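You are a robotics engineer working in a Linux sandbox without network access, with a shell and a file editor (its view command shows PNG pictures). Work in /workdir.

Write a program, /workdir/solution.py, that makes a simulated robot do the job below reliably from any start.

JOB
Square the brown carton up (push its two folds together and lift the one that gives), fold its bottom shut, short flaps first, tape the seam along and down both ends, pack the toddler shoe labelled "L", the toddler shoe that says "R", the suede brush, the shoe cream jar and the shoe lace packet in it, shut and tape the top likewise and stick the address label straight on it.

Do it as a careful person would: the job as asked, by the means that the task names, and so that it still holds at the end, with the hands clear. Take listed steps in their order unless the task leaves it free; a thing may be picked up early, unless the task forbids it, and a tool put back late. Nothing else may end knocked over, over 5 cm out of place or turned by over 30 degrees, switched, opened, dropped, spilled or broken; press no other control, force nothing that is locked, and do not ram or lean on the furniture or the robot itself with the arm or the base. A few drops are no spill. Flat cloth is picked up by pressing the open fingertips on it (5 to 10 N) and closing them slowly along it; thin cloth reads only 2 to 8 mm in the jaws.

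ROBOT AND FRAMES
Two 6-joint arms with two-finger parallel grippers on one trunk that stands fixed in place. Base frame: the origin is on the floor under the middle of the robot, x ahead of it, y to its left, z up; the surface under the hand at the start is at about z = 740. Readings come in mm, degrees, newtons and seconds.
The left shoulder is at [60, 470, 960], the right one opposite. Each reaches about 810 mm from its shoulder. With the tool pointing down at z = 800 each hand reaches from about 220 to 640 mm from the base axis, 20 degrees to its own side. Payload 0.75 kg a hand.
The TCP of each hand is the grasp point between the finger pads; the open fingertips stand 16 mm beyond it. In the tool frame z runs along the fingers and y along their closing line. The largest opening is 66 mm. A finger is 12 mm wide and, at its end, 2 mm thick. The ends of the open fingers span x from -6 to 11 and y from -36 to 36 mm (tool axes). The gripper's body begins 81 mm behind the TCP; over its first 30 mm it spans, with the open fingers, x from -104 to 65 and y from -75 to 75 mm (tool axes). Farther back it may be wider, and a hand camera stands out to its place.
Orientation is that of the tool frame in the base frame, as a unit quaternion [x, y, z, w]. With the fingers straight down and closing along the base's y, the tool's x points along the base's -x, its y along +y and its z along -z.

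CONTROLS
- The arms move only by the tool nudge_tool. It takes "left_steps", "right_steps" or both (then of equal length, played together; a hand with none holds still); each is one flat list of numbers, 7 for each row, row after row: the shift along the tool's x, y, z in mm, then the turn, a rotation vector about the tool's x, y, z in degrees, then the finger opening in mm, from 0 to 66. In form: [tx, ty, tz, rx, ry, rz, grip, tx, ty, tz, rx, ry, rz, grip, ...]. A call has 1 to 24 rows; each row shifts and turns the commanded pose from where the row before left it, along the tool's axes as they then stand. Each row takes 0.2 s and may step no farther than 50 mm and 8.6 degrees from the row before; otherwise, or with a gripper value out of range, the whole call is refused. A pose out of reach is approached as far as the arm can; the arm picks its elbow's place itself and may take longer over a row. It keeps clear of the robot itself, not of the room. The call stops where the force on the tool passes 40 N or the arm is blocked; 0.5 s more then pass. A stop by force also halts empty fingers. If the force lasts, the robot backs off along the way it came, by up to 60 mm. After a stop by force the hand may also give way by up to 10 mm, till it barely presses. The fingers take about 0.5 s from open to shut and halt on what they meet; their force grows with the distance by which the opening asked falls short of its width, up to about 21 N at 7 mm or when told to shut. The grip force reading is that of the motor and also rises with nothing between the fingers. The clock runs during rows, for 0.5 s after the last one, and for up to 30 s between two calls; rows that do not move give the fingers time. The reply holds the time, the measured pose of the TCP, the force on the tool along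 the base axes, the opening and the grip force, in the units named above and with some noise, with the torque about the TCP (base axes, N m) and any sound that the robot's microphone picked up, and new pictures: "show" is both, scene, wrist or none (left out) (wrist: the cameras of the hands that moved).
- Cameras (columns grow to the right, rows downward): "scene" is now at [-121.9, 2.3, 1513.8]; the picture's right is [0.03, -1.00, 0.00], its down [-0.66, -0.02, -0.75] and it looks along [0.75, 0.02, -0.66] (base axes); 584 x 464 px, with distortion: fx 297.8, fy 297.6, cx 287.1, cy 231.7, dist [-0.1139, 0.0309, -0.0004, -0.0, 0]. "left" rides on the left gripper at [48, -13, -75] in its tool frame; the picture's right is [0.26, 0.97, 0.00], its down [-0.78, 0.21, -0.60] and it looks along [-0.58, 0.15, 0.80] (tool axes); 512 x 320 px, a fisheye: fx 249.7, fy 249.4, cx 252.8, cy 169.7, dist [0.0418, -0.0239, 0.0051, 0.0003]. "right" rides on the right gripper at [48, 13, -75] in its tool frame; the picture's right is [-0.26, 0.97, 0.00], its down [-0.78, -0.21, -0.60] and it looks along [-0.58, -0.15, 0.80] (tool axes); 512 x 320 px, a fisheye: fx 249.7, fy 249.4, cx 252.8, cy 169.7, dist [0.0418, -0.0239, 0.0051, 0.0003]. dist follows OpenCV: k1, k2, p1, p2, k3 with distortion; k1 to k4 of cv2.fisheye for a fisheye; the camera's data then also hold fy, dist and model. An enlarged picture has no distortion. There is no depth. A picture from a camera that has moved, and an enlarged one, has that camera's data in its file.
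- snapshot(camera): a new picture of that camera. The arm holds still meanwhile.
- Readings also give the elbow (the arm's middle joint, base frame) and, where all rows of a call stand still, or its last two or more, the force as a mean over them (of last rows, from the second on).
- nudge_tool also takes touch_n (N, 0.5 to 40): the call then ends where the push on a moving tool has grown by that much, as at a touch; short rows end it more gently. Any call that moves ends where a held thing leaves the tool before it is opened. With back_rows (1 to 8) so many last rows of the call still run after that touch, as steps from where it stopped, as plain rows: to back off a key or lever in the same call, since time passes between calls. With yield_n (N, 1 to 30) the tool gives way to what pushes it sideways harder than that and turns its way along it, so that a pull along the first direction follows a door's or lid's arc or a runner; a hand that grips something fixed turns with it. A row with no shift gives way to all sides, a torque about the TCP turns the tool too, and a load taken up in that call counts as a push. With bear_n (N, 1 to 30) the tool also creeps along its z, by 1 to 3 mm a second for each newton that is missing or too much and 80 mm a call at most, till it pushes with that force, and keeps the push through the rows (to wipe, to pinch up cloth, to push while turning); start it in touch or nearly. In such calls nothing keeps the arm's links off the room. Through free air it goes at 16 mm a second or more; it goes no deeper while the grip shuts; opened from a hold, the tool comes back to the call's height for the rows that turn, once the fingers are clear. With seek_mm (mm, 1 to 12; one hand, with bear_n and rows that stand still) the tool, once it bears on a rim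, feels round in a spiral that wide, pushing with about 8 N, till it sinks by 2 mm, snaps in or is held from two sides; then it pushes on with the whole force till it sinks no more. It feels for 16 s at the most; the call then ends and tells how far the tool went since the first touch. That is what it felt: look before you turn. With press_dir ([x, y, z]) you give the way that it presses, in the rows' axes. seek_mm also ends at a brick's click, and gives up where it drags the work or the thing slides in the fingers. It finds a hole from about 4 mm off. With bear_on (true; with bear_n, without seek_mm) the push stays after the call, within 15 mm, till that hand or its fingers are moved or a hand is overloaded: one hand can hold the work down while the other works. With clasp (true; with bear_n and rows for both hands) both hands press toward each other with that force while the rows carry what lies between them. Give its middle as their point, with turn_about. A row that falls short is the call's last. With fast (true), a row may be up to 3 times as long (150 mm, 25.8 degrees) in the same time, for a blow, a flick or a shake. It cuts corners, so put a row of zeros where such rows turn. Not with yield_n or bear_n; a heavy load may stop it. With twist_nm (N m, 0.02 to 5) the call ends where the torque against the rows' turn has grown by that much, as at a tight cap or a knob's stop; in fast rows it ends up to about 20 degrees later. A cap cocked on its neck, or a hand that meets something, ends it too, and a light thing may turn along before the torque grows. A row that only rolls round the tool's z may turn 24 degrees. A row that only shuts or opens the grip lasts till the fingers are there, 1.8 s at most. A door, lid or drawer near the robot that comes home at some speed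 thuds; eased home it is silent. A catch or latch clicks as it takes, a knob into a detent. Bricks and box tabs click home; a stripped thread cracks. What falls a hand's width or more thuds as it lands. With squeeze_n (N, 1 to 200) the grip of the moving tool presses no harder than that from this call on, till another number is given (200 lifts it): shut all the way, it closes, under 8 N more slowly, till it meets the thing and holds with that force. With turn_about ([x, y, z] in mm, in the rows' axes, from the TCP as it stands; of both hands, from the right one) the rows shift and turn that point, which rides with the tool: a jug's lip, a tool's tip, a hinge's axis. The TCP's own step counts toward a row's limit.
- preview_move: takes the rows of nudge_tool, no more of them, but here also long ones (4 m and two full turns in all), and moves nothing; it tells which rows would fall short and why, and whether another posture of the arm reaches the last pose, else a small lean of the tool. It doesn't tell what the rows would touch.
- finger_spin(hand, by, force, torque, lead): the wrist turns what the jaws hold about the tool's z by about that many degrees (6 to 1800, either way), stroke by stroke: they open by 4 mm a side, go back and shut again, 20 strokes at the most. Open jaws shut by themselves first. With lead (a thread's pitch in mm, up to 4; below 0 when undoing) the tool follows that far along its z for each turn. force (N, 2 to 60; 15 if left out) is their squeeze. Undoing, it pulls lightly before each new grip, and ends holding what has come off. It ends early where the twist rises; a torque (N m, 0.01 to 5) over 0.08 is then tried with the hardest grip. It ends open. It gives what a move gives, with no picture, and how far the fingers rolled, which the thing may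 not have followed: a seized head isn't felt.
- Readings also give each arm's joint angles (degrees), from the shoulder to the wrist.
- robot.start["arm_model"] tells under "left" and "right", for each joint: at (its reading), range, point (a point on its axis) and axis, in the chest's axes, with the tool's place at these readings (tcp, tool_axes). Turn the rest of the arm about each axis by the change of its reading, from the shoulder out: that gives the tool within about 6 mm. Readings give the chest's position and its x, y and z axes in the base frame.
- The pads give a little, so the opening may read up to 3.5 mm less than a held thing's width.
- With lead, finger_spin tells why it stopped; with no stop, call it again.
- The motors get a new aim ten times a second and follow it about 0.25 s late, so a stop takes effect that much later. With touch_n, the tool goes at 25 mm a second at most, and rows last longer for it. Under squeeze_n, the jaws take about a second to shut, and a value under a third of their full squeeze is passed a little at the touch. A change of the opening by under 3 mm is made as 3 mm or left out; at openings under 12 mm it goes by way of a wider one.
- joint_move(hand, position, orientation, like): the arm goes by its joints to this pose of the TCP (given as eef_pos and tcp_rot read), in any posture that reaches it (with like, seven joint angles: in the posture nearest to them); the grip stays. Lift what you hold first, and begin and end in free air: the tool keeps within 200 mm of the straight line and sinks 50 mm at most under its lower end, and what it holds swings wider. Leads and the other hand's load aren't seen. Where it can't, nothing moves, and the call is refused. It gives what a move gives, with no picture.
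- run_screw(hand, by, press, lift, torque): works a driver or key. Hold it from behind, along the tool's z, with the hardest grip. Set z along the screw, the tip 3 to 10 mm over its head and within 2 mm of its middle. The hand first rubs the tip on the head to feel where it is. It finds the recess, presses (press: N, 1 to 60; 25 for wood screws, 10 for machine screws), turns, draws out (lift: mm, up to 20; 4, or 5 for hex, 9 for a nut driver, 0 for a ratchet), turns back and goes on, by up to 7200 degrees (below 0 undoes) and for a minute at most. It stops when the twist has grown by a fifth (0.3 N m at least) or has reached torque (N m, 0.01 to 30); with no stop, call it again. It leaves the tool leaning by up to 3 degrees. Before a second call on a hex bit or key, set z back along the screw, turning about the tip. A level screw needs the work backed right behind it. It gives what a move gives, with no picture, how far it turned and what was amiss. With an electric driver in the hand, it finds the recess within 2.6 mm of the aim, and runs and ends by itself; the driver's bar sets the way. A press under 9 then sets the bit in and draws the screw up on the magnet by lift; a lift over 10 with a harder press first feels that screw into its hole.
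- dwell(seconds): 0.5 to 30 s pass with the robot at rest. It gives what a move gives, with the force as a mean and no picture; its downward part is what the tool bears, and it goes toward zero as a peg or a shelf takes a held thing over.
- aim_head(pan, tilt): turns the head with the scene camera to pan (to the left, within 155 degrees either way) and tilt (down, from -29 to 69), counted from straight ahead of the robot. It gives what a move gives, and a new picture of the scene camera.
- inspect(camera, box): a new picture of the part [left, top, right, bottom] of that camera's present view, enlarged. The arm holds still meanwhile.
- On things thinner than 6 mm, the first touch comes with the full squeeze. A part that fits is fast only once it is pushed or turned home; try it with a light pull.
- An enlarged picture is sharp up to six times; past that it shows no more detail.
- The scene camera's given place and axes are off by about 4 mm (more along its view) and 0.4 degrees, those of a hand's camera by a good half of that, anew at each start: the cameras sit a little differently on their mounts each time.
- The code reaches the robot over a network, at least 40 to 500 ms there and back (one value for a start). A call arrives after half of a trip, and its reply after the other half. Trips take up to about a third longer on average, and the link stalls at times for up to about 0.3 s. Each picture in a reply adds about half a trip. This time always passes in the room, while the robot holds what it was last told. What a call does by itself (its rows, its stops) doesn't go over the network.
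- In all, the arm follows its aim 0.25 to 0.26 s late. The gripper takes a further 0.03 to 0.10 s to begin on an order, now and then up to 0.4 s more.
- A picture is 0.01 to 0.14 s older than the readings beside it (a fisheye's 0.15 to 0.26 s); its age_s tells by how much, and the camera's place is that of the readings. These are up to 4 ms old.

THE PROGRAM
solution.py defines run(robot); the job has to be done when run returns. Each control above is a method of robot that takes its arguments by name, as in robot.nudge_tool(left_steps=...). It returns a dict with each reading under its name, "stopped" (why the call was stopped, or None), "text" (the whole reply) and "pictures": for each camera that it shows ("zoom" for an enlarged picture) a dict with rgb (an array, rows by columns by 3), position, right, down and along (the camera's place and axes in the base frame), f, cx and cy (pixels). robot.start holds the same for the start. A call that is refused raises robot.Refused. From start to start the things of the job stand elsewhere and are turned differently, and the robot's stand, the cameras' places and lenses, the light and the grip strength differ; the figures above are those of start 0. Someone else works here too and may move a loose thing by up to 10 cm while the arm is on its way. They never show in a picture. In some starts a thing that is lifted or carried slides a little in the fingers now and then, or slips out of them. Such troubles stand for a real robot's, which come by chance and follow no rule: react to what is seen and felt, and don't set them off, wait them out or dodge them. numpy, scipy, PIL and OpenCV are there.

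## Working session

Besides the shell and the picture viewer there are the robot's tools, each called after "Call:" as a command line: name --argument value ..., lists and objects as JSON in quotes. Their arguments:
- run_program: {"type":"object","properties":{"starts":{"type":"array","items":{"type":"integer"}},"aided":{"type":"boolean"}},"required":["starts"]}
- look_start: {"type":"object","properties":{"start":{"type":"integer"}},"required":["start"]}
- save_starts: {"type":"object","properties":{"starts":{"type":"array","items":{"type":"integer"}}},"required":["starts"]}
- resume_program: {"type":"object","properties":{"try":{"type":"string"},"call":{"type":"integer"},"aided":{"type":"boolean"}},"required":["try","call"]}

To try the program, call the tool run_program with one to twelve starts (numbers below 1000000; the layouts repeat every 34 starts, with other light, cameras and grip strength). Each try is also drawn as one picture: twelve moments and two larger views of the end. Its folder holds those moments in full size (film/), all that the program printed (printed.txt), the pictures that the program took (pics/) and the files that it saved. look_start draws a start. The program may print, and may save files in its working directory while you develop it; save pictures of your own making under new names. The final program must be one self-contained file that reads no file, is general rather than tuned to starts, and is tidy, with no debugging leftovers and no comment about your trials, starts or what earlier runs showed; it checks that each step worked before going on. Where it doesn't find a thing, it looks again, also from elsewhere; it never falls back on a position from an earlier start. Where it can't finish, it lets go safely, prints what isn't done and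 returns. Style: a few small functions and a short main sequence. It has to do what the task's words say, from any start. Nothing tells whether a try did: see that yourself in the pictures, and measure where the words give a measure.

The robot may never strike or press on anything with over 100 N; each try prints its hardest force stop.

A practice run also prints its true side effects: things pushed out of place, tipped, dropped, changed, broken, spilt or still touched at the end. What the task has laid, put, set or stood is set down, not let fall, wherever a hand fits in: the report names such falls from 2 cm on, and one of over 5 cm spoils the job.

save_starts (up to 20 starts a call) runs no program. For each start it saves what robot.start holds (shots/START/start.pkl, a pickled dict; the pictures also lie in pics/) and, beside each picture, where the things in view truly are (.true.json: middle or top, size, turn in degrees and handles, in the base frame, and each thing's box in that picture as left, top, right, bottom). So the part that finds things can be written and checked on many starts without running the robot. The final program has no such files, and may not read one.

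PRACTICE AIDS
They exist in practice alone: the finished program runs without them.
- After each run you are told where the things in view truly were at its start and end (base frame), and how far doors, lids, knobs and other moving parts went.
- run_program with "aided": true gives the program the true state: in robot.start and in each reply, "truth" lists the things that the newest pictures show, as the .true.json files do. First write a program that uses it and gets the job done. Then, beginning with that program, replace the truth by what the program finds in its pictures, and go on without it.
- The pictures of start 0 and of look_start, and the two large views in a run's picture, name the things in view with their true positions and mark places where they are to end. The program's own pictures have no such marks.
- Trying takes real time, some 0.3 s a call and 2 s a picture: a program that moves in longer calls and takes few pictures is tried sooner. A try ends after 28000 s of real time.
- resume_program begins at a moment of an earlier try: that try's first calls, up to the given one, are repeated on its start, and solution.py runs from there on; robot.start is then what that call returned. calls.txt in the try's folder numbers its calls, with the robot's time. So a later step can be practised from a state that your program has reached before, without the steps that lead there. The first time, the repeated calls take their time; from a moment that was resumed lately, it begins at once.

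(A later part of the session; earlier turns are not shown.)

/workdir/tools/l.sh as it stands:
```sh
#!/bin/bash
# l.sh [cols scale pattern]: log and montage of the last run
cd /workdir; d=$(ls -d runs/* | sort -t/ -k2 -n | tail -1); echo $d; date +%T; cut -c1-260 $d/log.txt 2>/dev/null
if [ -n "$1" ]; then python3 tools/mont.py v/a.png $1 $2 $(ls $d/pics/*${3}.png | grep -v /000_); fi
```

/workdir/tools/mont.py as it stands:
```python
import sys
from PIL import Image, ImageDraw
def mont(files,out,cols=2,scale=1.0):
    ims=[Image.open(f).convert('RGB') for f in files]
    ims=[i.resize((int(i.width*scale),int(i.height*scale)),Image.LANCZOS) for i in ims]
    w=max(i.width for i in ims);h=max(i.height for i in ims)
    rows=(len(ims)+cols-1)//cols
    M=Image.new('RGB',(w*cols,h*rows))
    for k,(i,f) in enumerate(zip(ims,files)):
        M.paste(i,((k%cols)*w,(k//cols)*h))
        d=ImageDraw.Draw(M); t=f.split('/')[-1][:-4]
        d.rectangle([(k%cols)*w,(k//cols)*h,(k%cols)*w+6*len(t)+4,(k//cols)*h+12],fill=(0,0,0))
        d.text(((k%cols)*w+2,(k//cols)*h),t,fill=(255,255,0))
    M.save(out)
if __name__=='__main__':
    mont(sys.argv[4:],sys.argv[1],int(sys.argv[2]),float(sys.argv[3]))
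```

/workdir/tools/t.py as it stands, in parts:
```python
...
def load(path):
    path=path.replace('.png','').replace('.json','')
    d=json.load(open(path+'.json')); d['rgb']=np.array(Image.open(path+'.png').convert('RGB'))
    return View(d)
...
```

Call:
run_program --starts '[12]' --aided true

```text
start 12: the program ran to its end; ended at 35 s after 18 calls; force stops 1, the hardest at 40 N; side effects: pc carton left is still touched; picture: runs/013_start12/film.png
truly, at the start (base frame, mm): brown carton middle [441.0, 100.0, 742.0], turned -90.0 degrees; toddler shoe middle [371.0, 385.0, 762.0], turned 0.0 degrees; brown carton inside top [396.0, 100.0, 828.0], turned -90.0 degrees; toddler shoe middle [669.0, 396.0, 762.0], turned -71.0 degrees; suede brush middle [504.0, 267.0, 754.0], turned -34.0 degrees; shoe cream jar middle [558.0, 453.0, 759.0], turned -73.0 degrees; shoe lace packet middle [606.0, 263.0, 751.0], turned -88.0 degrees; address label middle [511.0, -450.0, 815.0], turned -90.0 degrees; brown carton back bottom flap middle [347.0, -70.0, 752.0], turned to 0.0 degrees (shut 90.0, open 0.0); brown carton back wall middle [441.0, -70.0, 752.0], turned to 178.0 degrees (shut 90.0, open 0.0); brown carton front bottom flap middle [347.0, 100.0, 742.0], turned to 0.0 degrees (shut 90.0, open 0.0); brown carton back top flap middle [535.0, -70.0, 752.0], turned to 0.0 degrees (shut 90.0, open 0.0); brown carton left bottom flap middle [351.0, 135.0, 749.0], turned to 0.0 degrees (shut 90.0, open 0.0); brown carton left wall middle [441.0, 135.0, 749.0], turned to 2.0 degrees (shut 90.0, open 0.0); red tape gun middle [455.0, -298.0, 769.0], turned 5.0 degrees; brown carton front top flap middle [535.0, 100.0, 742.0],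 turned to 0.0 degrees (shut 90.0, open 0.0)
truly, at the end (base frame, mm): brown carton middle [443.0, 98.0, 742.0], turned -91.0 degrees; toddler shoe middle [371.0, 385.0, 762.0], turned 0.0 degrees; brown carton inside top [398.0, 99.0, 828.0], turned -91.0 degrees; toddler shoe middle [669.0, 396.0, 762.0], turned -71.0 degrees; suede brush middle [504.0, 267.0, 754.0], turned -34.0 degrees; shoe cream jar middle [558.0, 453.0, 759.0], turned -73.0 degrees; shoe lace packet middle [606.0, 263.0, 751.0], turned -88.0 degrees; address label middle [511.0, -450.0, 815.0], turned -90.0 degrees; brown carton left wall middle [443.0, 143.0, 784.0], turned to 27.0 degrees (shut 90.0, open 0.0); brown carton left bottom flap middle [353.0, 145.0, 784.0], turned to 0.0 degrees (shut 90.0, open 0.0); brown carton back wall middle [440.0, -53.0, 823.0], turned to 153.0 degrees (shut 90.0, open 0.0); brown carton back bottom flap middle [346.0, -51.0, 823.0], turned to 0.0 degrees (shut 90.0, open 0.0); brown carton right wall middle [439.0, -98.0, 781.0], turned to 27.0 degrees (shut 90.0, open 0.0); brown carton left top flap middle [533.0, 142.0, 784.0], turned to 0.0 degrees (shut 90.0, open 0.0); brown carton right bottom flap middle [349.0, -97.0, 780.0], turned to -0.0 degrees (shut 90.0, open 0.0); brown carton front bottom flap middle [349.0, 100.0, 743.0], turned to 1.1 degrees (shut 90.0, open 0.0)
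truly, parts that move: brown carton back bottom flap turns from 90 (shut) to 0 (open) degrees: 0 at the start, 0 to 0 on the way, 0 at the end; brown carton back wall turns from 90 (shut) to 0 (open) degrees: 178 at the start, 89.9 to 178 on the way, 153 at the end; brown carton front bottom flap turns from 90 (shut) to 0 (open) degrees: 0 at the start, 0 to 1.1 on the way, 1.1 at the end; brown carton back top flap turns from 90 (shut) to 0 (open) degrees: 0 at the start, 0 to 0 on the way, 0 at the end; brown carton left bottom flap turns from 90 (shut) to 0 (open) degrees: 0 at the start, 0 to 0 on the way, 0 at the end; brown carton left wall turns from 90 (shut) to 0 (open) degrees: 2 at the start, 2 to 90.1 on the way, 27 at the end; brown carton front top flap turns from 90 (shut) to 0 (open) degrees: 0 at the start, 0 to 0 on the way, 0 at the end; brown carton left top flap turns from 90 (shut) to 0 (open) degrees: 0 at the start, 0 to 0 on the way, 0 at the end
```

```bash
cd /workdir; tools/l.sh 3 0.8 zoom
```

```text
runs/013_start12
21:11:10
#5 STOP stopped in row 9 (right hand): the force on the tool passed its limit at 40 N (the reading l [418 239 758] off [-2.5  2.9  2.3] [ 0.4  0.3 -0.2] F [-2  2  3] w 0.0 q [  21   31  128  109   27 -147]
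#5 STOP stopped in row 9 (right hand): the force on the tool passed its limit at 40 N (the reading r [ 412 -211  758] off [-3.4 -3.5  1.5] [-0.8  0.6  0.1] F [2 2 1] w 0.8 q [  25   31  123  107   26 -139]
#5  l [418 239 758] off [0. 0. 0.] [0. 0. 0.] F [-2  2  3] w 0.0 q [  21   31  128  109   27 -147]
#5  r [ 412 -211  758] off [0. 0. 0.] [0. 0. 0.] F [2 2 1] w 0.8 q [  25   31  123  107   26 -139]
#6  l [422 234 758] off [1.5 3.6 3.2] [ 0.2 -0.2  0.4] F [-9  8 11] w 0.0 q [  22   32  127  111   27 -148]
#6  r [ 417 -200  758] off [ 1.1 -2.7  2.4] [-0.2 -0.2 -0.1] F [-6 -7  7] w 0.0 q [  26   32  122  110   25 -140]
    bw=178 c [441, 101, 742] y-90 t0 c inside [397, 101, 828] y-90 tNone fbf=0 ftf=0 kbf=0 lbf=0 ltf=0 lw=2
== mark folds call 6 t 11.9
#7 10 r [ 420 -198  775] off [ 4.3 -6.5 -1. ] [-0.6 -0.2 -1.1] F [ 5 -4 -7] w 0.0 q [  26   29  122  104   24 -133]
    bw=178 c [442, 102, 746] y-90 t2 c inside [398, 105, 833] y-90 tNone fbf=0 ftf=0 kbf=0 lbf=0 ltf=0 lw=2
#8 25 r [ 422 -194  815] off [  5.9 -15.7  -4.2] [-1.2  0.  -2.1] F [  0 -15  -3] w 0.0 q [  27   23  121   87   22 -113]
    bw=178 c [443, 103, 758] y-89 t8 c inside [399, 114, 844] y-89 tNone fbf=0 ftf=0 kbf=0 lbf=0 ltf=0 lw=2
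#10 50 r [ 421 -142  883] off [ 5.8 -8.8  4.8] [-0.1 -1.2 -1.3] F [ 0 -7  0] w 0.0 q [ 34  16 114  58  22 -77]
    bw=130 c [444, 100, 742] y-89 t0 c inside [399, 100, 828] y-89 tNone fbf=0 ftf=0 kbf=0 lbf=0 ltf=0 lw=50 rbf=-0
#11 75 r [420 -67 922] off [ 3.9 -0.6  9.3] [ 0.6 -1.2 -0.6] F [-6 -8  6] w 0.0 q [ 42  19 101  36  25 -48]
    bw=101 c [443, 99, 742] y-90 t0 c inside [398, 98, 828] y-90 tNone fbf=0 ftf=0 kbf=0 lbf=0 ltf=0 lw=79 rbf=-0
#12 90 r [426 -35 926] off [ 10.4 -12.3   7.5] [ 0.  -1.2 -1.2] F [ -8 -20   7] w 0.0 q [ 45  24  93  27  28 -37]
    btf=0 bw=90 c [448, 97, 742] y-89 t0 c inside [403, 97, 829] y-89 tNone fbf=0 kbf=0 lbf=0 ltf=0 lw=90 rbf=-0
== mark sq90 call 14 t 24.7
    bw=151 c [443, 101, 742] y-91 t0 c inside [399, 102, 828] y-91 tNone fbf=1 kbf=0 lbf=0 ltf=0 lw=29 rbf=-0 rw=29
    bw=153 c [442, 98, 742] y-91 t0 c inside [398, 99, 828] y-91 tNone fbf=1 kbf=0 lbf=0 ltf=0 lw=27 rbf=-0 rw=27
== mark end call 18 t 35.1
```

View /workdir/v/a.png

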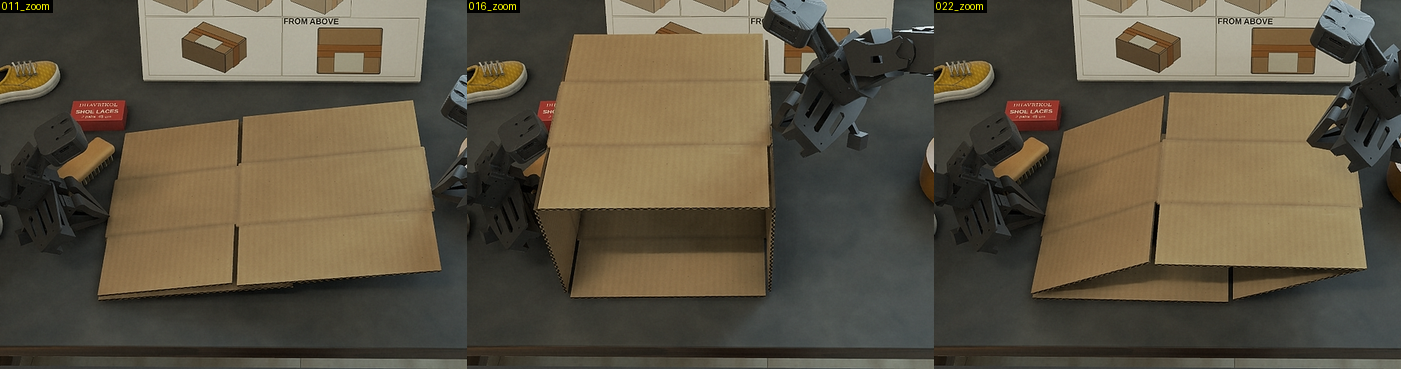

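```bash
cd /workdir; ls; ls dev tools; cat dev/kin.py
```

```text
dev
pics
runs
shots
solution.py
start0
tools
v
dev:
base.py
c12.py
e1.py
e2.py
e3.py
e4.py
e5.py
e6.py
e7.py
e8.py
kin.py

tools:
b.py
cal1.py
cal2.py
cal3.py
cal4.py
l.sh
mont.py
t.py
import numpy as np
import cv2
from scipy.spatial.transform import Rotation as Rot
from scipy.optimize import least_squares

TABLE = 740.0
UP = np.array([0.0, 0.0, 1.0])
JOINT_LIMITS = np.array([[-175, 175], [-104, 70], [2, 178], [-175, 175], [-105, 126], [-175, 175]], float)


def vec(*a):
    return np.array(a, float)


def unit(v):
    v = np.asarray(v, float)
    return v / np.linalg.norm(v)


def turn(axis, degrees):
    return Rot.from_rotvec(unit(axis) * np.radians(degrees)).as_matrix()


def rotvec(m):
    return Rot.from_matrix(m).as_rotvec(degrees=True)


def from_rotvec(v):
    return Rot.from_rotvec(np.asarray(v, float), degrees=True).as_matrix()


def axes(z, x=None, y=None):
    """Rotation matrix with the given z axis, and its x or y axis as near as may be to the one given."""
    z = unit(z)
    if x is None:
        x = np.cross(y, z)
    x = unit(np.asarray(x, float) - z * np.dot(x, z))
    return np.c_[x, np.cross(z, x), z]


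def pose(p=(0, 0, 0), r=None):
    t = np.eye(4)
    t[:3, 3] = p
    if r is not None:
        t[:3, :3] = r
    return t


def inv(t):
    return pose(-t[:3, :3].T @ t[:3, 3], t[:3, :3].T)


def at(t, p):
    return np.asarray(p, float) @ t[:3, :3].T + t[:3, 3]


def shifted(t, d):
    return pose(t[:3, 3] + d, t[:3, :3])


def blend(a, b, s):
    return pose(a[:3, 3] + s * (b[:3, 3] - a[:3, 3]), a[:3, :3] @ from_rotvec(s * rotvec(a[:3, :3].T @ b[:3, :3])))


UPPER, FORE, HAND, BEND = 305.9, 300.0, 200.0, 11.31


def shoulder(side):
    return vec(60, 470 * side, 960)


def arm_frames(side, q):
    """Frames after each joint, and the TCP last. side is 1 for the left arm and -1 for the right."""
    ry, rz = (lambda a: turn((0, 1, 0), a)), (lambda a: turn((0, 0, 1), a))
    f1 = pose(shoulder(side), rz(-side * q[0]))
    f2 = f1 @ pose(r=ry(q[1]))
    f3 = f2 @ pose(ry(BEND) @ vec(0, 0, UPPER), ry(q[2]))
    f4 = f3 @ pose(r=rz(-side * q[3]))
    f5 = f4 @ pose((0, 0, FORE), ry(q[4]))
    f6 = f5 @ pose(r=rz(-side * q[5]))
    return [f1, f2, f3, f4, f5, f6, f6 @ pose((0, 0, HAND))]


def arm_postures(side, t):
    """The joint angles (elbow up, wrist either way) that give the TCP pose t."""
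    w = t[:3, 3] - HAND * t[:3, 2] - shoulder(side)
    d = np.linalg.norm(w)
    if not 100 < d < UPPER + FORE - 0.5:
        return []
    q1 = -side * np.degrees(np.arctan2(w[1], w[0]))
    lean = np.degrees(np.arctan2(np.hypot(w[0], w[1]), w[2]) - np.arccos((UPPER ** 2 + d * d - FORE ** 2) / (2 * UPPER * d)))
    q3 = BEND + np.degrees(np.arccos((d * d - UPPER ** 2 - FORE ** 2) / (2 * UPPER * FORE)))
    q2 = lean - BEND
    m = (turn(UP, -side * q1) @ turn((0, 1, 0), q2 + q3)).T @ t[:3, :3]
    out = []
    for s in (1, -1):
        q5 = s * np.degrees(np.arccos(np.clip(m[2, 2], -1, 1)))
        q4 = -side * np.degrees(np.arctan2(s * m[1, 2], s * m[0, 2]))
        q6 = -side * np.degrees(np.arctan2(s * m[2, 1], -s * m[2, 0]))
        out.append(vec(q1, q2, q3, q4, q5, q6))
    return out


def joint_room(q):
    return float(np.min(np.minimum(q - JOINT_LIMITS[:, 0], JOINT_LIMITS[:, 1] - q)))


class View:
    """A picture with its camera's model."""

    def __init__(self, pic):
        self.rgb = np.ascontiguousarray(pic['rgb'])
        self.f = vec(pic['f'], pic.get('fy', pic['f']))
        self.c = vec(pic['cx'], pic['cy'])
        self.model = pic.get('model')
        self.dist = np.asarray(pic.get('dist', np.zeros(5)), float)
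        r = Rot.from_matrix(np.c_[pic['right'], pic['down'], pic['along']]).as_matrix()
        self.pose = pose(pic['position'], r)

    def project(self, points):
        p = at(inv(self.pose), np.atleast_2d(points))
        k = self.dist
        if self.model == 'fisheye':
            r = np.hypot(p[:, 0], p[:, 1]) + 1e-9
            a = np.arctan2(r, p[:, 2])
            b = np.minimum(a, 1.5) ** 2
            xy = p[:, :2] * (a * (1 + b * (k[0] + b * (k[1] + b * (k[2] + b * k[3])))) / r)[:, None]
        else:
            x, y = (p[:, :2] / np.maximum(p[:, 2:], 1e-3)).T
            r2 = np.minimum(x * x + y * y, 4)
            g = 1 + r2 * (k[0] + r2 * (k[1] + r2 * k[4]))
            xy = np.c_[x * g + 2 * k[2] * x * y + k[3] * (r2 + 2 * x * x), y * g + k[2] * (r2 + 2 * y * y) + 2 * k[3] * x * y]
        return xy * self.f + self.c

    def rays(self, pixels):
        d = (np.atleast_2d(np.asarray(pixels, float)) - self.c) / self.f
        k = self.dist
        if self.model == 'fisheye':
            rd = np.hypot(d[:, 0], d[:, 1]) + 1e-9
            a = rd.copy()
            for _ in range(8):
                b = a * a
                a = rd / (1 + b * (k[0] + b * (k[1] + b * (k[2] + b * k[3]))))
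            v = np.c_[d * (np.sin(a) / rd)[:, None], np.cos(a)]
        else:
            xy = cv2.undistortPoints(d[:, None], np.eye(3), k)[:, 0]
            v = np.c_[xy, np.ones(len(d))]
            v /= np.linalg.norm(v, axis=1)[:, None]
        return v @ self.pose[:3, :3].T

    def on_plane(self, pixels, z):
        v = self.rays(pixels)
        o = self.pose[:3, 3]
        return o + v * ((z - o[2]) / v[:, 2])[:, None]

    def flat(self, frame, xs, ys):
        """The picture as it falls on the xy plane of frame: rows follow xs and columns ys."""
        gx, gy = np.meshgrid(xs, ys, indexing='ij')
        uv = self.project(at(frame, np.c_[gx.ravel(), gy.ravel(), np.zeros(gx.size)])).astype(np.float32)
        return cv2.remap(self.rgb, uv[:, 0].reshape(gx.shape), uv[:, 1].reshape(gx.shape), cv2.INTER_LINEAR)
```

```bash
cd /workdir; cat dev/base.py; cat dev/c12.py; cat dev/e8.py; cat tools/b.py tools/l.sh tools/t.py
```

```text
import json, pickle, time
np.set_printoptions(precision=1, suppress=True, linewidth=200)
SIDE = {'left': 1, 'right': -1}


def log(*a):
    with open('log.txt', 'a') as f:
        print(*a, file=f)


HOME = vec(10, 0, 105, 0, 75, 0)


class Arm:
    def __init__(self, hand, reply):
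        self.hand, self.side = hand, SIDE[hand]
        self.zero, self.shift = np.zeros(6), np.zeros(3)
        self.grip = 66.0
        self.read(reply)
        self.sent = self.raw
        self.q = self.joints.copy()
        self.aim = self.raw
        self.drag = np.zeros(6)
        self.trim = np.zeros(6)

    def read(self, r):
        self.raw = pose(r[self.hand + '_eef_pos'], Rot.from_quat(r[self.hand + '_tcp_rot']).as_matrix())
        self.joints = np.delete(r[self.hand + '_joint angles'], 2)
        self.force, self.width = np.array(r[self.hand + '_contact_force']), r[self.hand + '_gripper_width']

    def true(self, q):
        return shifted(arm_frames(self.side, q + self.zero)[-1], self.shift)

    @property
    def tcp(self):
        return self.true(self.joints) @ inv(arm_frames(self.side, self.joints)[-1]) @ self.raw

    def solve(self, t, near=None):
        near = self.q if near is None else near
        qs = [q - self.zero for q in arm_postures(self.side, shifted(t, -self.shift))]
        qs = [near + (q - near + 180) % 360 - 180 for q in qs]
        return min(qs, key=lambda q: np.abs(q - near).sum()) if qs else None

    def lead(self, t):
        q = self.solve(t)
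        if q is None or joint_room(q) < 0:
            raise RuntimeError(f'{self.hand} out of reach {t[:3,3]} {q}')
        self.drag = np.clip(self.drag + (q - self.q) / 0.4, -1, 1)
        self.trim = self.trim * np.exp(-np.abs(q - self.q).max() / 15)
        self.q, self.aim = q, t
        f = arm_frames(self.side, q)
        load = sum(m * np.hypot(*(f[i][:2, 3] - f[0][:2, 3])) for i, m in ((2, 0.0085), (4, 0.0060), (6, 0.0045)))
        band = vec(0.13, 0.55 + 0.06 * load, 0.35, 0.05, 0.2, 0.15)
        bias = vec(0, 0.9 - 0.225 * load, 0, 0, -0.17, 0)
        return arm_frames(self.side, q + bias + band * self.drag + self.trim)[-1]


class Rig:
    def __init__(self, robot, state=None):
        self.robot, self.last, self.calls = robot, robot.start, 0
        self.arm = {h: Arm(h, robot.start) for h in SIDE}
        self.mem = {}
        self.states = {}
        self.trace = []
        self.reply = robot.start
        if state:
            self.mem, self.calls = state['mem'], state['calls']
            for h in SIDE:
                self.arm[h].__dict__.update(state['arm'][h])
        self.L, self.R = self.arm['left'], self.arm['right']

    def mark(self, name):
        if 'left_eef_pos' not in self.reply:
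            self.call('dwell', seconds=0.5)
        self.states[name] = pickle.dumps(dict(arm={h: a.__dict__ for h, a in self.arm.items()}, mem=self.mem, calls=self.calls))
        pickle.dump(self.states, open('states.pkl', 'wb'))
        log('== mark', name, 'call', self.calls, 't', self.last['time_s'])

    def call(self, name, **kw):
        r = getattr(self.robot, name)(**kw)
        self.calls += 1
        if 'left_eef_pos' in r:
            self.last = r
            for a in self.arm.values():
                a.read(r)
        self.reply = r
        self.trace.append(dict(n=self.calls, name=name, arm={h: dict(a.__dict__, tcp=a.tcp) for h, a in self.arm.items()}, r={k: v for k, v in r.items() if k != 'pictures'}))
        return r

    def dump(self):
        pickle.dump(self.trace, open('trace.pkl', 'wb'))

    def say(self, hand, tag=''):
        a, r = self.arm[hand], self.last
        t = a.tcp
        extra = [l for l in r['text'].split('\n') if not l.startswith(('left', 'right', 'chest', 'head', 'time_s', 'stops so far', 'stopped in'))]
        log(f'#{self.calls} {tag} {hand[0]}', np.round(t[:3, 3]).astype(int), 'off', t[:3, 3] - a.aim[:3, 3], rotvec(t[:3, :3] @ a.aim[:3, :3].T), 'F', np.round(a.force).astype(int),
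            'w', a.width, 'q', np.round(a.joints).astype(int), *extra)

    def truth(self, word):
        return [t for t in self.reply.get('truth') or self.last.get('truth', []) if word in t['name']]

    def tell(self, *words):
        def one(t):
            n = t['name'].replace('brown carton', 'c')
            if 'now' in t:
                return ''.join(w[0] for w in n.split()[1:]).replace('bb', 'kb', 1 if 'back' in n else 0) + f"={t['now']:.0f}"
            return f"{n} {[int(x) for x in t.get('centre', t.get('top'))]} y{t['yaw']:.0f} t{t.get('tilt')}"
        log('   ', ' '.join(sorted(one(t) for w in words for t in self.truth(w))))

    def move(self, speed=150.0, spin=40.0, grip=None, rest=0, **kw):
        """Lead the hands through lists of poses."""
        paths = {h: kw.pop(h) for h in SIDE if h in kw}
        paths = {h: [p] if isinstance(p, np.ndarray) else list(p) for h, p in paths.items()}
        for h in paths:
            if grip is not None:
                self.arm[h].grip = grip.get(h, self.arm[h].grip) if isinstance(grip, dict) else grip
        steps, prev = [], {h: self.arm[h].aim for h in paths}
        for k in range(max(map(len, paths.values()))):
            goal = {h: p[min(k, len(p) - 1)] for h, p in paths.items()}
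            n = max(max(np.linalg.norm(goal[h][:3, 3] - prev[h][:3, 3]) / min(speed * 0.2, 35), np.linalg.norm(rotvec(prev[h][:3, :3].T @ goal[h][:3, :3])) / min(spin * 0.2, 6.5)) for h in paths)
            n = max(int(np.ceil(n - 1e-6)), 1)
            steps += [{h: blend(prev[h], goal[h], (i + 1) / n) for h in paths} for i in range(n)]
            prev = goal
        steps += [prev] * rest
        for k in range(0, len(steps), 24):
            rows = {}
            for h in paths:
                a = self.arm[h]
                rows[h + '_steps'] = []
                for s in steps[k:k + 24]:
                    c = a.lead(s[h])
                    d, a.sent = inv(a.sent) @ c, c
                    rows[h + '_steps'] += [round(float(x), 4) for x in (*d[:3, 3], *rotvec(d[:3, :3]), a.grip)]
            r = self.call('nudge_tool', **rows, **kw)
            if r['stopped']:
                for h in paths:
                    self.say(h, 'STOP ' + r['stopped'][:90])
                    a = self.arm[h]
                    a.sent, a.aim, a.q = a.raw, a.tcp, a.joints.copy()
                return r['stopped']

    def settle(self, *hands, tries=2, tol=1.5):
        for _ in range(tries):
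            off = [h for h in hands if np.linalg.norm(self.arm[h].tcp[:3, 3] - self.arm[h].aim[:3, 3]) > tol]
            if not off:
                return
            for h in off:
                a = self.arm[h]
                a.trim = a.trim + 0.9 * (a.q - a.solve(a.tcp))
            self.move(**{h: self.arm[h].aim for h in off}, rest=1)

    def swing(self, hand, t, near=None):
        a = self.arm[hand]
        if near is not None:
            a.q = a.solve(t, np.asarray(near, float))
        a.trim = np.zeros(6)
        a.sent = a.lead(t)
        self.call('joint_move', hand=hand, position=a.sent[:3, 3].tolist(), orientation=Rot.from_matrix(a.sent[:3, :3]).as_quat().tolist(), like=[float(x) for x in np.insert(a.q, 2, 0)])

    def jaws(self, hand, width, rest=1, **kw):
        self.move(**{hand: self.arm[hand].aim}, grip=width, rest=rest, **kw)

    def snap(self, cam):
        return View(self.call('snapshot', camera=cam)['pictures'][cam])

    def head(self, pan, tilt):
        self.scene = View(self.call('aim_head', pan=pan, tilt=tilt)['pictures']['scene'])
        self.mem['scene'] = {k: v for k, v in self.reply['pictures']['scene'].items() if k != 'rgb'}
        return self.scene

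    def zoom(self, point, half, cam='scene', view=None):
        v = view or View(dict(self.mem['scene'], rgb=np.zeros((464, 584, 3), np.uint8)))
        u = v.project(point)[0]
        s = half * v.f[0] / np.linalg.norm(point - v.pose[:3, 3])
        h, w = v.rgb.shape[:2]
        s = min(s, h / 2 - 1)
        u = np.clip(u, [s * w / h, s], [w - s * w / h, h - s])
        return View(self.call('inspect', camera=cam, box=[int(u[0] - s * w / h), int(u[1] - s), int(u[0] + s * w / h), int(u[1] + s)])['pictures']['zoom'])


DOWN = axes(-UP, x=(-1, 0, 0))


def run(robot):
    g = Rig(robot, pickle.loads(STATE) if STATE else None)
    try:
        main(g)
    finally:
        g.mark('end')
        g.dump()
def begin(g):
    g.R.zero, g.R.shift = vec(.8,.3,-.1,-2.3,-1,1), vec(-3.3,1,.6)
    g.L.zero, g.L.shift = vec(-.5,.2,-.5,2.2,3,-1.4), vec(7.3,3.6,-.2)
    g.swing('right',pose((350,-250,980),DOWN)); g.swing('left',pose((350,350,980),DOWN))
    g.head(0,52)
def tool(tip,z,y=None,x=None):
    r=axes(z,x=x,y=y)
    return pose(np.asarray(tip,float)-16*r[:,2],r)
def lean(az,el):
    """direction pointing to azimuth az, el degrees below the level"""
    a,e=np.radians([az,el]); return vec(np.cos(a)*np.cos(e),np.sin(a)*np.cos(e),-np.sin(e))
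def main(g):
    begin(g)
    def L(y,z): return tool((425,y,z),lean(-65,47),y=(1,0.5,0))
    def R(y,z): return tool((420,y,z),lean(65,50),y=(-1,0.5,0))
    g.move(left=L(228,830),right=R(-200,830),grip=0)
    g.move(left=L(226,744),right=R(-198,744),speed=60,rest=1); g.settle('left','right'); g.say('left'); g.say('right')
    g.move(left=L(220,743),right=R(-188,743),speed=20,rest=1); g.say('left'); g.say('right'); g.tell('carton')
    g.mark('folds')
    def arc(a): 
        a=np.radians(a); return R(-20-172*np.cos(a)+7,746+172*np.sin(a)-12)
    prev=4
    for a in (10,25,50,75,90):
        g.move(right=[arc(b) for b in np.linspace(prev,a,5)[1:]],speed=60,rest=1); g.say('right',a); g.tell('carton'); prev=a
        if a in (25,90): g.zoom(vec(430,50,820),220)
    g.mark('sq90')
    g.move(right=shifted(g.R.aim,vec(0,-90,0)),speed=60,rest=3); g.tell('carton')
    g.call('dwell',seconds=5); g.tell('carton')
    g.zoom(vec(430,50,820),220)
"""b.py exp.py [run mark]: build solution.py from the dev parts"""
import sys,pickle,glob,os,io
parts=['dev/kin.py','dev/base.py']+[p for p in sys.argv[1].split(',')]
src='\n'.join(open('/workdir/'+p).read() for p in parts)
st=None
if len(sys.argv)>2:
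    d=glob.glob('/workdir/runs/%03d_*'%int(sys.argv[2]))[0]
    S=pickle.load(open(d+'/states.pkl','rb')); st=S[sys.argv[3]]
    class U(pickle.Unpickler):
        def find_class(s,m,n):
            try: return super().find_class(m,n)
            except Exception: return type(n,(),{})
    print(os.path.basename(d),'call',U(io.BytesIO(st)).load()['calls'])
open('/workdir/solution.py','w').write(src+'\nSTATE = %r\n'%st)
compile(src,'s','exec')
#!/bin/bash
# l.sh [cols scale pattern]: log and montage of the last run
cd /workdir; d=$(ls -d runs/* | sort -t/ -k2 -n | tail -1); echo $d; date +%T; cut -c1-260 $d/log.txt 2>/dev/null
if [ -n "$1" ]; then python3 tools/mont.py v/a.png $1 $2 $(ls $d/pics/*${3}.png | grep -v /000_); fi
import sys,json,pickle,glob,os
sys.path.insert(0,'/workdir/dev')
from kin import *
from PIL import Image
np.set_printoptions(precision=1,suppress=True,linewidth=160)
def load(path):
    path=path.replace('.png','').replace('.json','')
    d=json.load(open(path+'.json')); d['rgb']=np.array(Image.open(path+'.png').convert('RGB'))
    return View(d)
def last(k=-1): return sorted(glob.glob('/workdir/runs/*'),key=lambda s:int(os.path.basename(s).split('_')[0]))[k]
def save(a,n='a'): Image.fromarray(a).save(f'/workdir/v/{n}.png')
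class _U(pickle.Unpickler):
    def find_class(s,m,n):
        try: return super().find_class(m,n)
        except Exception: return type(n,(),{})
def run_dir(n): return glob.glob('/workdir/runs/%03d_*'%n)[0]
def trace(n): return _U(open(run_dir(n)+'/trace.pkl','rb')).load()
def pic(n,k): return load(glob.glob(run_dir(n)+'/pics/%03d_*.png'%k)[0])
def grid(im,xs,ys,step=20,col=(0,255,255)):
    im=im.copy(); ov=im.copy()
    for i,x in enumerate(xs):
        if abs(x/step-round(x/step))<1e-6: cv2.line(ov,(0,i),(im.shape[1],i),col,1); cv2.putText(im,str(int(round(x))),(0,i-2),0,0.35,(255,255,0))
    for j,y in enumerate(ys):
        if abs(y/step-round(y/step))<1e-6: cv2.line(ov,(j,0),(j,im.shape[0]),col,1); cv2.putText(im,str(int(round(y))),(j+2,10),0,0.35,(255,255,0))
    return cv2.addWeighted(im,0.75,ov,0.25,0)
```

```bash
cd /workdir; ls runs; ls start0/pics; cat shots/12/pics/*scene.true.json | python3 -c "
import json,sys
d=json.load(sys.stdin)
for t in (d if isinstance(d,list) else d.get('things',d)): print(t)
"; cat dev/e5.py dev/e6.py dev/e7.py
```

```text
002_start1
004_start7
005_start7
006_start7
007_start10
007_start12
007_start13
008_start12
009_start12
010_start12
011_start12
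012_start12
013_start12
000_left.json
000_left.png
000_right.json
000_right.png
000_scene.json
000_scene.png
{'name': 'brown carton', 'centre': [441.0, 100.0, 742.0], 'size': [240.0, 101.0, 4.0], 'yaw': -90.0, 'tilt': 0, 'foot_top_z': [740.0, 743.0]}
{'name': 'toddler shoe', 'centre': [371.0, 385.0, 762.0], 'size': [130.0, 56.0, 44.0], 'yaw': 0.0, 'tilt': 0, 'foot_top_z': [740.0, 784.0], 'box': [134, 282, 165, 327]}
{'name': 'brown carton inside', 'top': [396.0, 100.0, 828.0], 'size': [228.0, 158.0], 'yaw': -90.0}
{'name': 'toddler shoe', 'centre': [669.0, 396.0, 762.0], 'size': [130.0, 56.0, 44.0], 'yaw': -71.0, 'tilt': 0, 'foot_top_z': [740.0, 784.0], 'box': [152, 216, 194, 237]}
{'name': 'suede brush', 'centre': [504.0, 267.0, 754.0], 'size': [95.0, 34.0, 28.0], 'yaw': -34.0, 'tilt': 0, 'foot_top_z': [740.0, 768.0], 'box': [186, 252, 216, 281]}
{'name': 'shoe cream jar', 'centre': [558.0, 453.0, 759.0], 'size': [52.0, 52.0, 38.0], 'yaw': -73.0, 'tilt': 0, 'foot_top_z': [740.0, 778.0], 'box': [136, 240, 156, 260]}
{'name': 'shoe lace packet', 'centre': [606.0, 263.0, 751.0], 'size': [75.0, 40.0, 22.0], 'yaw': -88.0, 'tilt': 0, 'foot_top_z': [740.0, 762.0], 'box': [196, 235, 223, 249]}
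{'name': 'address label', 'centre': [511.0, -450.0, 815.0], 'size': [76.0, 114.0, 0.0], 'yaw': -90.0, 'tilt': 0, 'foot_top_z': [814.0, 816.0], 'box': [435, 240, 473, 272]}
{'name': 'brown carton back bottom flap', 'centre': [347.0, -70.0, 752.0], 'handles': [[312.0, -109.0, 752.0]], 'moves': 'turns', 'axis': [0.0, -1.0, 0.0], 'pivot': [390.0, -70.0, 752.0], 'now': 0.0, 'shut_open': [90.0, 0.0], 'box': [273, 301, 368, 333]}
{'name': 'brown carton back wall', 'centre': [441.0, -70.0, 752.0], 'moves': 'turns', 'axis': [-1.0, 0.0, 0.0], 'pivot': [441.0, -190.0, 750.0], 'now': 178.0, 'shut_open': [90.0, 0.0], 'box': [273, 272, 365, 304]}
{'name': 'brown carton front bottom flap', 'centre': [347.0, 100.0, 742.0], 'handles': [[312.0, 139.0, 742.0]], 'moves': 'turns', 'axis': [0.0, 1.0, 0.0], 'pivot': [390.0, 100.0, 742.0], 'now': 0.0, 'shut_open': [90.0, 0.0], 'box': [206, 303, 299, 334]}
{'name': 'brown carton back top flap', 'centre': [535.0, -70.0, 752.0], 'handles': [[570.0, -70.0, 752.0]], 'moves': 'turns', 'axis': [0.0, 1.0, 0.0], 'pivot': [492.0, -70.0, 752.0], 'now': 0.0, 'shut_open': [90.0, 0.0], 'box': [277, 250, 358, 274]}
{'name': 'brown carton left bottom flap', 'centre': [351.0, 135.0, 749.0], 'handles': [[316.0, 108.0, 750.0]], 'moves': 'turns', 'axis': [0.0, -1.0, 0.03], 'pivot': [394.0, 135.0, 749.0], 'now': 0.0, 'shut_open': [90.0, 0.0], 'box': [206, 299, 273, 329]}
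{'name': 'brown carton left wall', 'centre': [441.0, 135.0, 749.0], 'moves': 'turns', 'axis': [-1.0, 0.0, 0.0], 'pivot': [441.0, 50.0, 750.0], 'now': 2.0, 'shut_open': [90.0, 0.0], 'box': [211, 273, 275, 301]}
{'name': 'red tape gun', 'centre': [455.0, -298.0, 769.0], 'size': [307.0, 125.0, 58.0], 'yaw': 5.0, 'tilt': 0, 'foot_top_z': [740.0, 798.0], 'handles': [[363.0, -323.0, 769.0]], 'box': [372, 234, 430, 333]}
{'name': 'brown carton front top flap', 'centre': [535.0, 100.0, 742.0], 'handles': [[570.0, 100.0, 742.0]], 'moves': 'turns', 'axis': [0.0, -1.0, 0.0], 'pivot': [492.0, 100.0, 742.0], 'now': 0.0, 'shut_open': [90.0, 0.0], 'box': [275, 252, 278, 272]}
def gunrel(g,tag=''):
    t=g.truth('tape gun')
    log('  gun',tag,[(x['centre'],x['yaw'],x['tilt'],x['foot_top_z'],at(inv(g.R.tcp),x['centre'])) for x in t], 'M',g.last['right_wrist_torque'])
def gun_pose(G,tilt):
    """gun frame (origin on the table plane) tipped up about its front end"""
    piv=pose((152,0,0))
    return G@piv@pose(r=turn((0,1,0),tilt))@inv(piv)
def hand_on(Gp,rel):
    return Gp@tool(vec(-62,-15,26),lean(0,rel),y=(0,1,0))
def main(g):
    begin(g)
    G=pose((455,-298,740),turn(UP,5))
    T=hand_on(G,65)
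    g.move(right=shifted(T,UP*70),grip=40); g.move(right=T,speed=80,rest=1); g.settle('right'); g.say('right')
    g.mark('pre')
    g.jaws('right',0,rest=3); g.say('right'); gunrel(g)
    g.move(right=[hand_on(gun_pose(G,35*s),65*(1-s)) for s in np.linspace(0,1,9)],speed=80,spin=25,rest=2); g.say('right'); gunrel(g)
    g.snap('right'); g.zoom(g.R.tcp[:3,3]+vec(40,0,0),200)
    g.move(right=[hand_on(gun_pose(G,a),0) for a in np.linspace(35,68,7)],speed=80,spin=25,rest=2); g.say('right'); gunrel(g)
    T=g.R.aim
    g.move(right=pose(vec(420,-300,1060),turn(UP,5)@DOWN),speed=80,spin=25,rest=2); g.say('right'); gunrel(g)
    g.snap('right'); g.zoom(g.R.tcp[:3,3]+vec(0,0,-40),200)
    g.mark('up')
    for phi in (30,60,80,0,-30,-60,0):
        g.move(right=pose(vec(400,-250,1060),turn((1,0,0),phi)@DOWN),spin=25,rest=2); g.say('right',phi); gunrel(g)
    g.mark('up2')
def gunrel(g,tag=''):
    t=g.truth('tape gun')
    log('  gun',tag,[(x['centre'],x['yaw'],x['tilt'],at(inv(g.R.tcp),x['centre'])) for x in t], 'M',g.last['right_wrist_torque'], [t['name'] for t in g.truth('tape') if 'gun' not in t['name']])
RHO=21.5
GUN=pose((-27.5,17.3,74.3),axes((-np.cos(np.radians(RHO)),0,-np.sin(np.radians(RHO))),y=(0,1,0)))
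ROLLER=GUN@pose((142,-51.5,-1))
def roller(p,phi):
    return pose(p,turn((1,0,0),phi)@axes((1,0,0),y=(0,1,0)))@inv(ROLLER)
def main(g):
    g.zoom(vec(400,55,770),45)
    for z in (750,744):
        g.move(right=roller((400,60,z),35),speed=40,rest=4);g.say('right',z);gunrel(g)
    g.move(right=roller((400,30,746),35),speed=20,rest=2);g.say('right');gunrel(g)
    g.zoom(vec(400,45,770),45)
    g.move(right=roller((400,-60,746),35),speed=40,rest=2);g.say('right');gunrel(g)
    g.move(right=roller((400,-100,790),35),speed=40,rest=2);g.say('right');gunrel(g)
    g.zoom(vec(400,-30,770),100)
    g.move(right=roller((400,-130,790),0),speed=40,rest=2);g.say('right');gunrel(g)
    g.move(right=roller((400,-130,752),0),speed=40,rest=4);g.say('right');gunrel(g)
    g.move(right=roller((400,-170,752),0),speed=20,rest=2);g.say('right');gunrel(g)
    g.zoom(vec(400,-150,770),45)
    g.move(right=roller((400,-170,800),0),speed=40,rest=2);g.say('right');gunrel(g)
    g.move(left=tool((500,190,900),lean(-45,60),y=(1,1,0)))
    g.move(right=roller((400,-60,900),45),left=tool((400,40,880),lean(-90,30),y=(1,0,0)),grip={'left':66},rest=2)
    v=g.snap('left'); g.zoom(vec(400,-60,910),50,'left',v)
```

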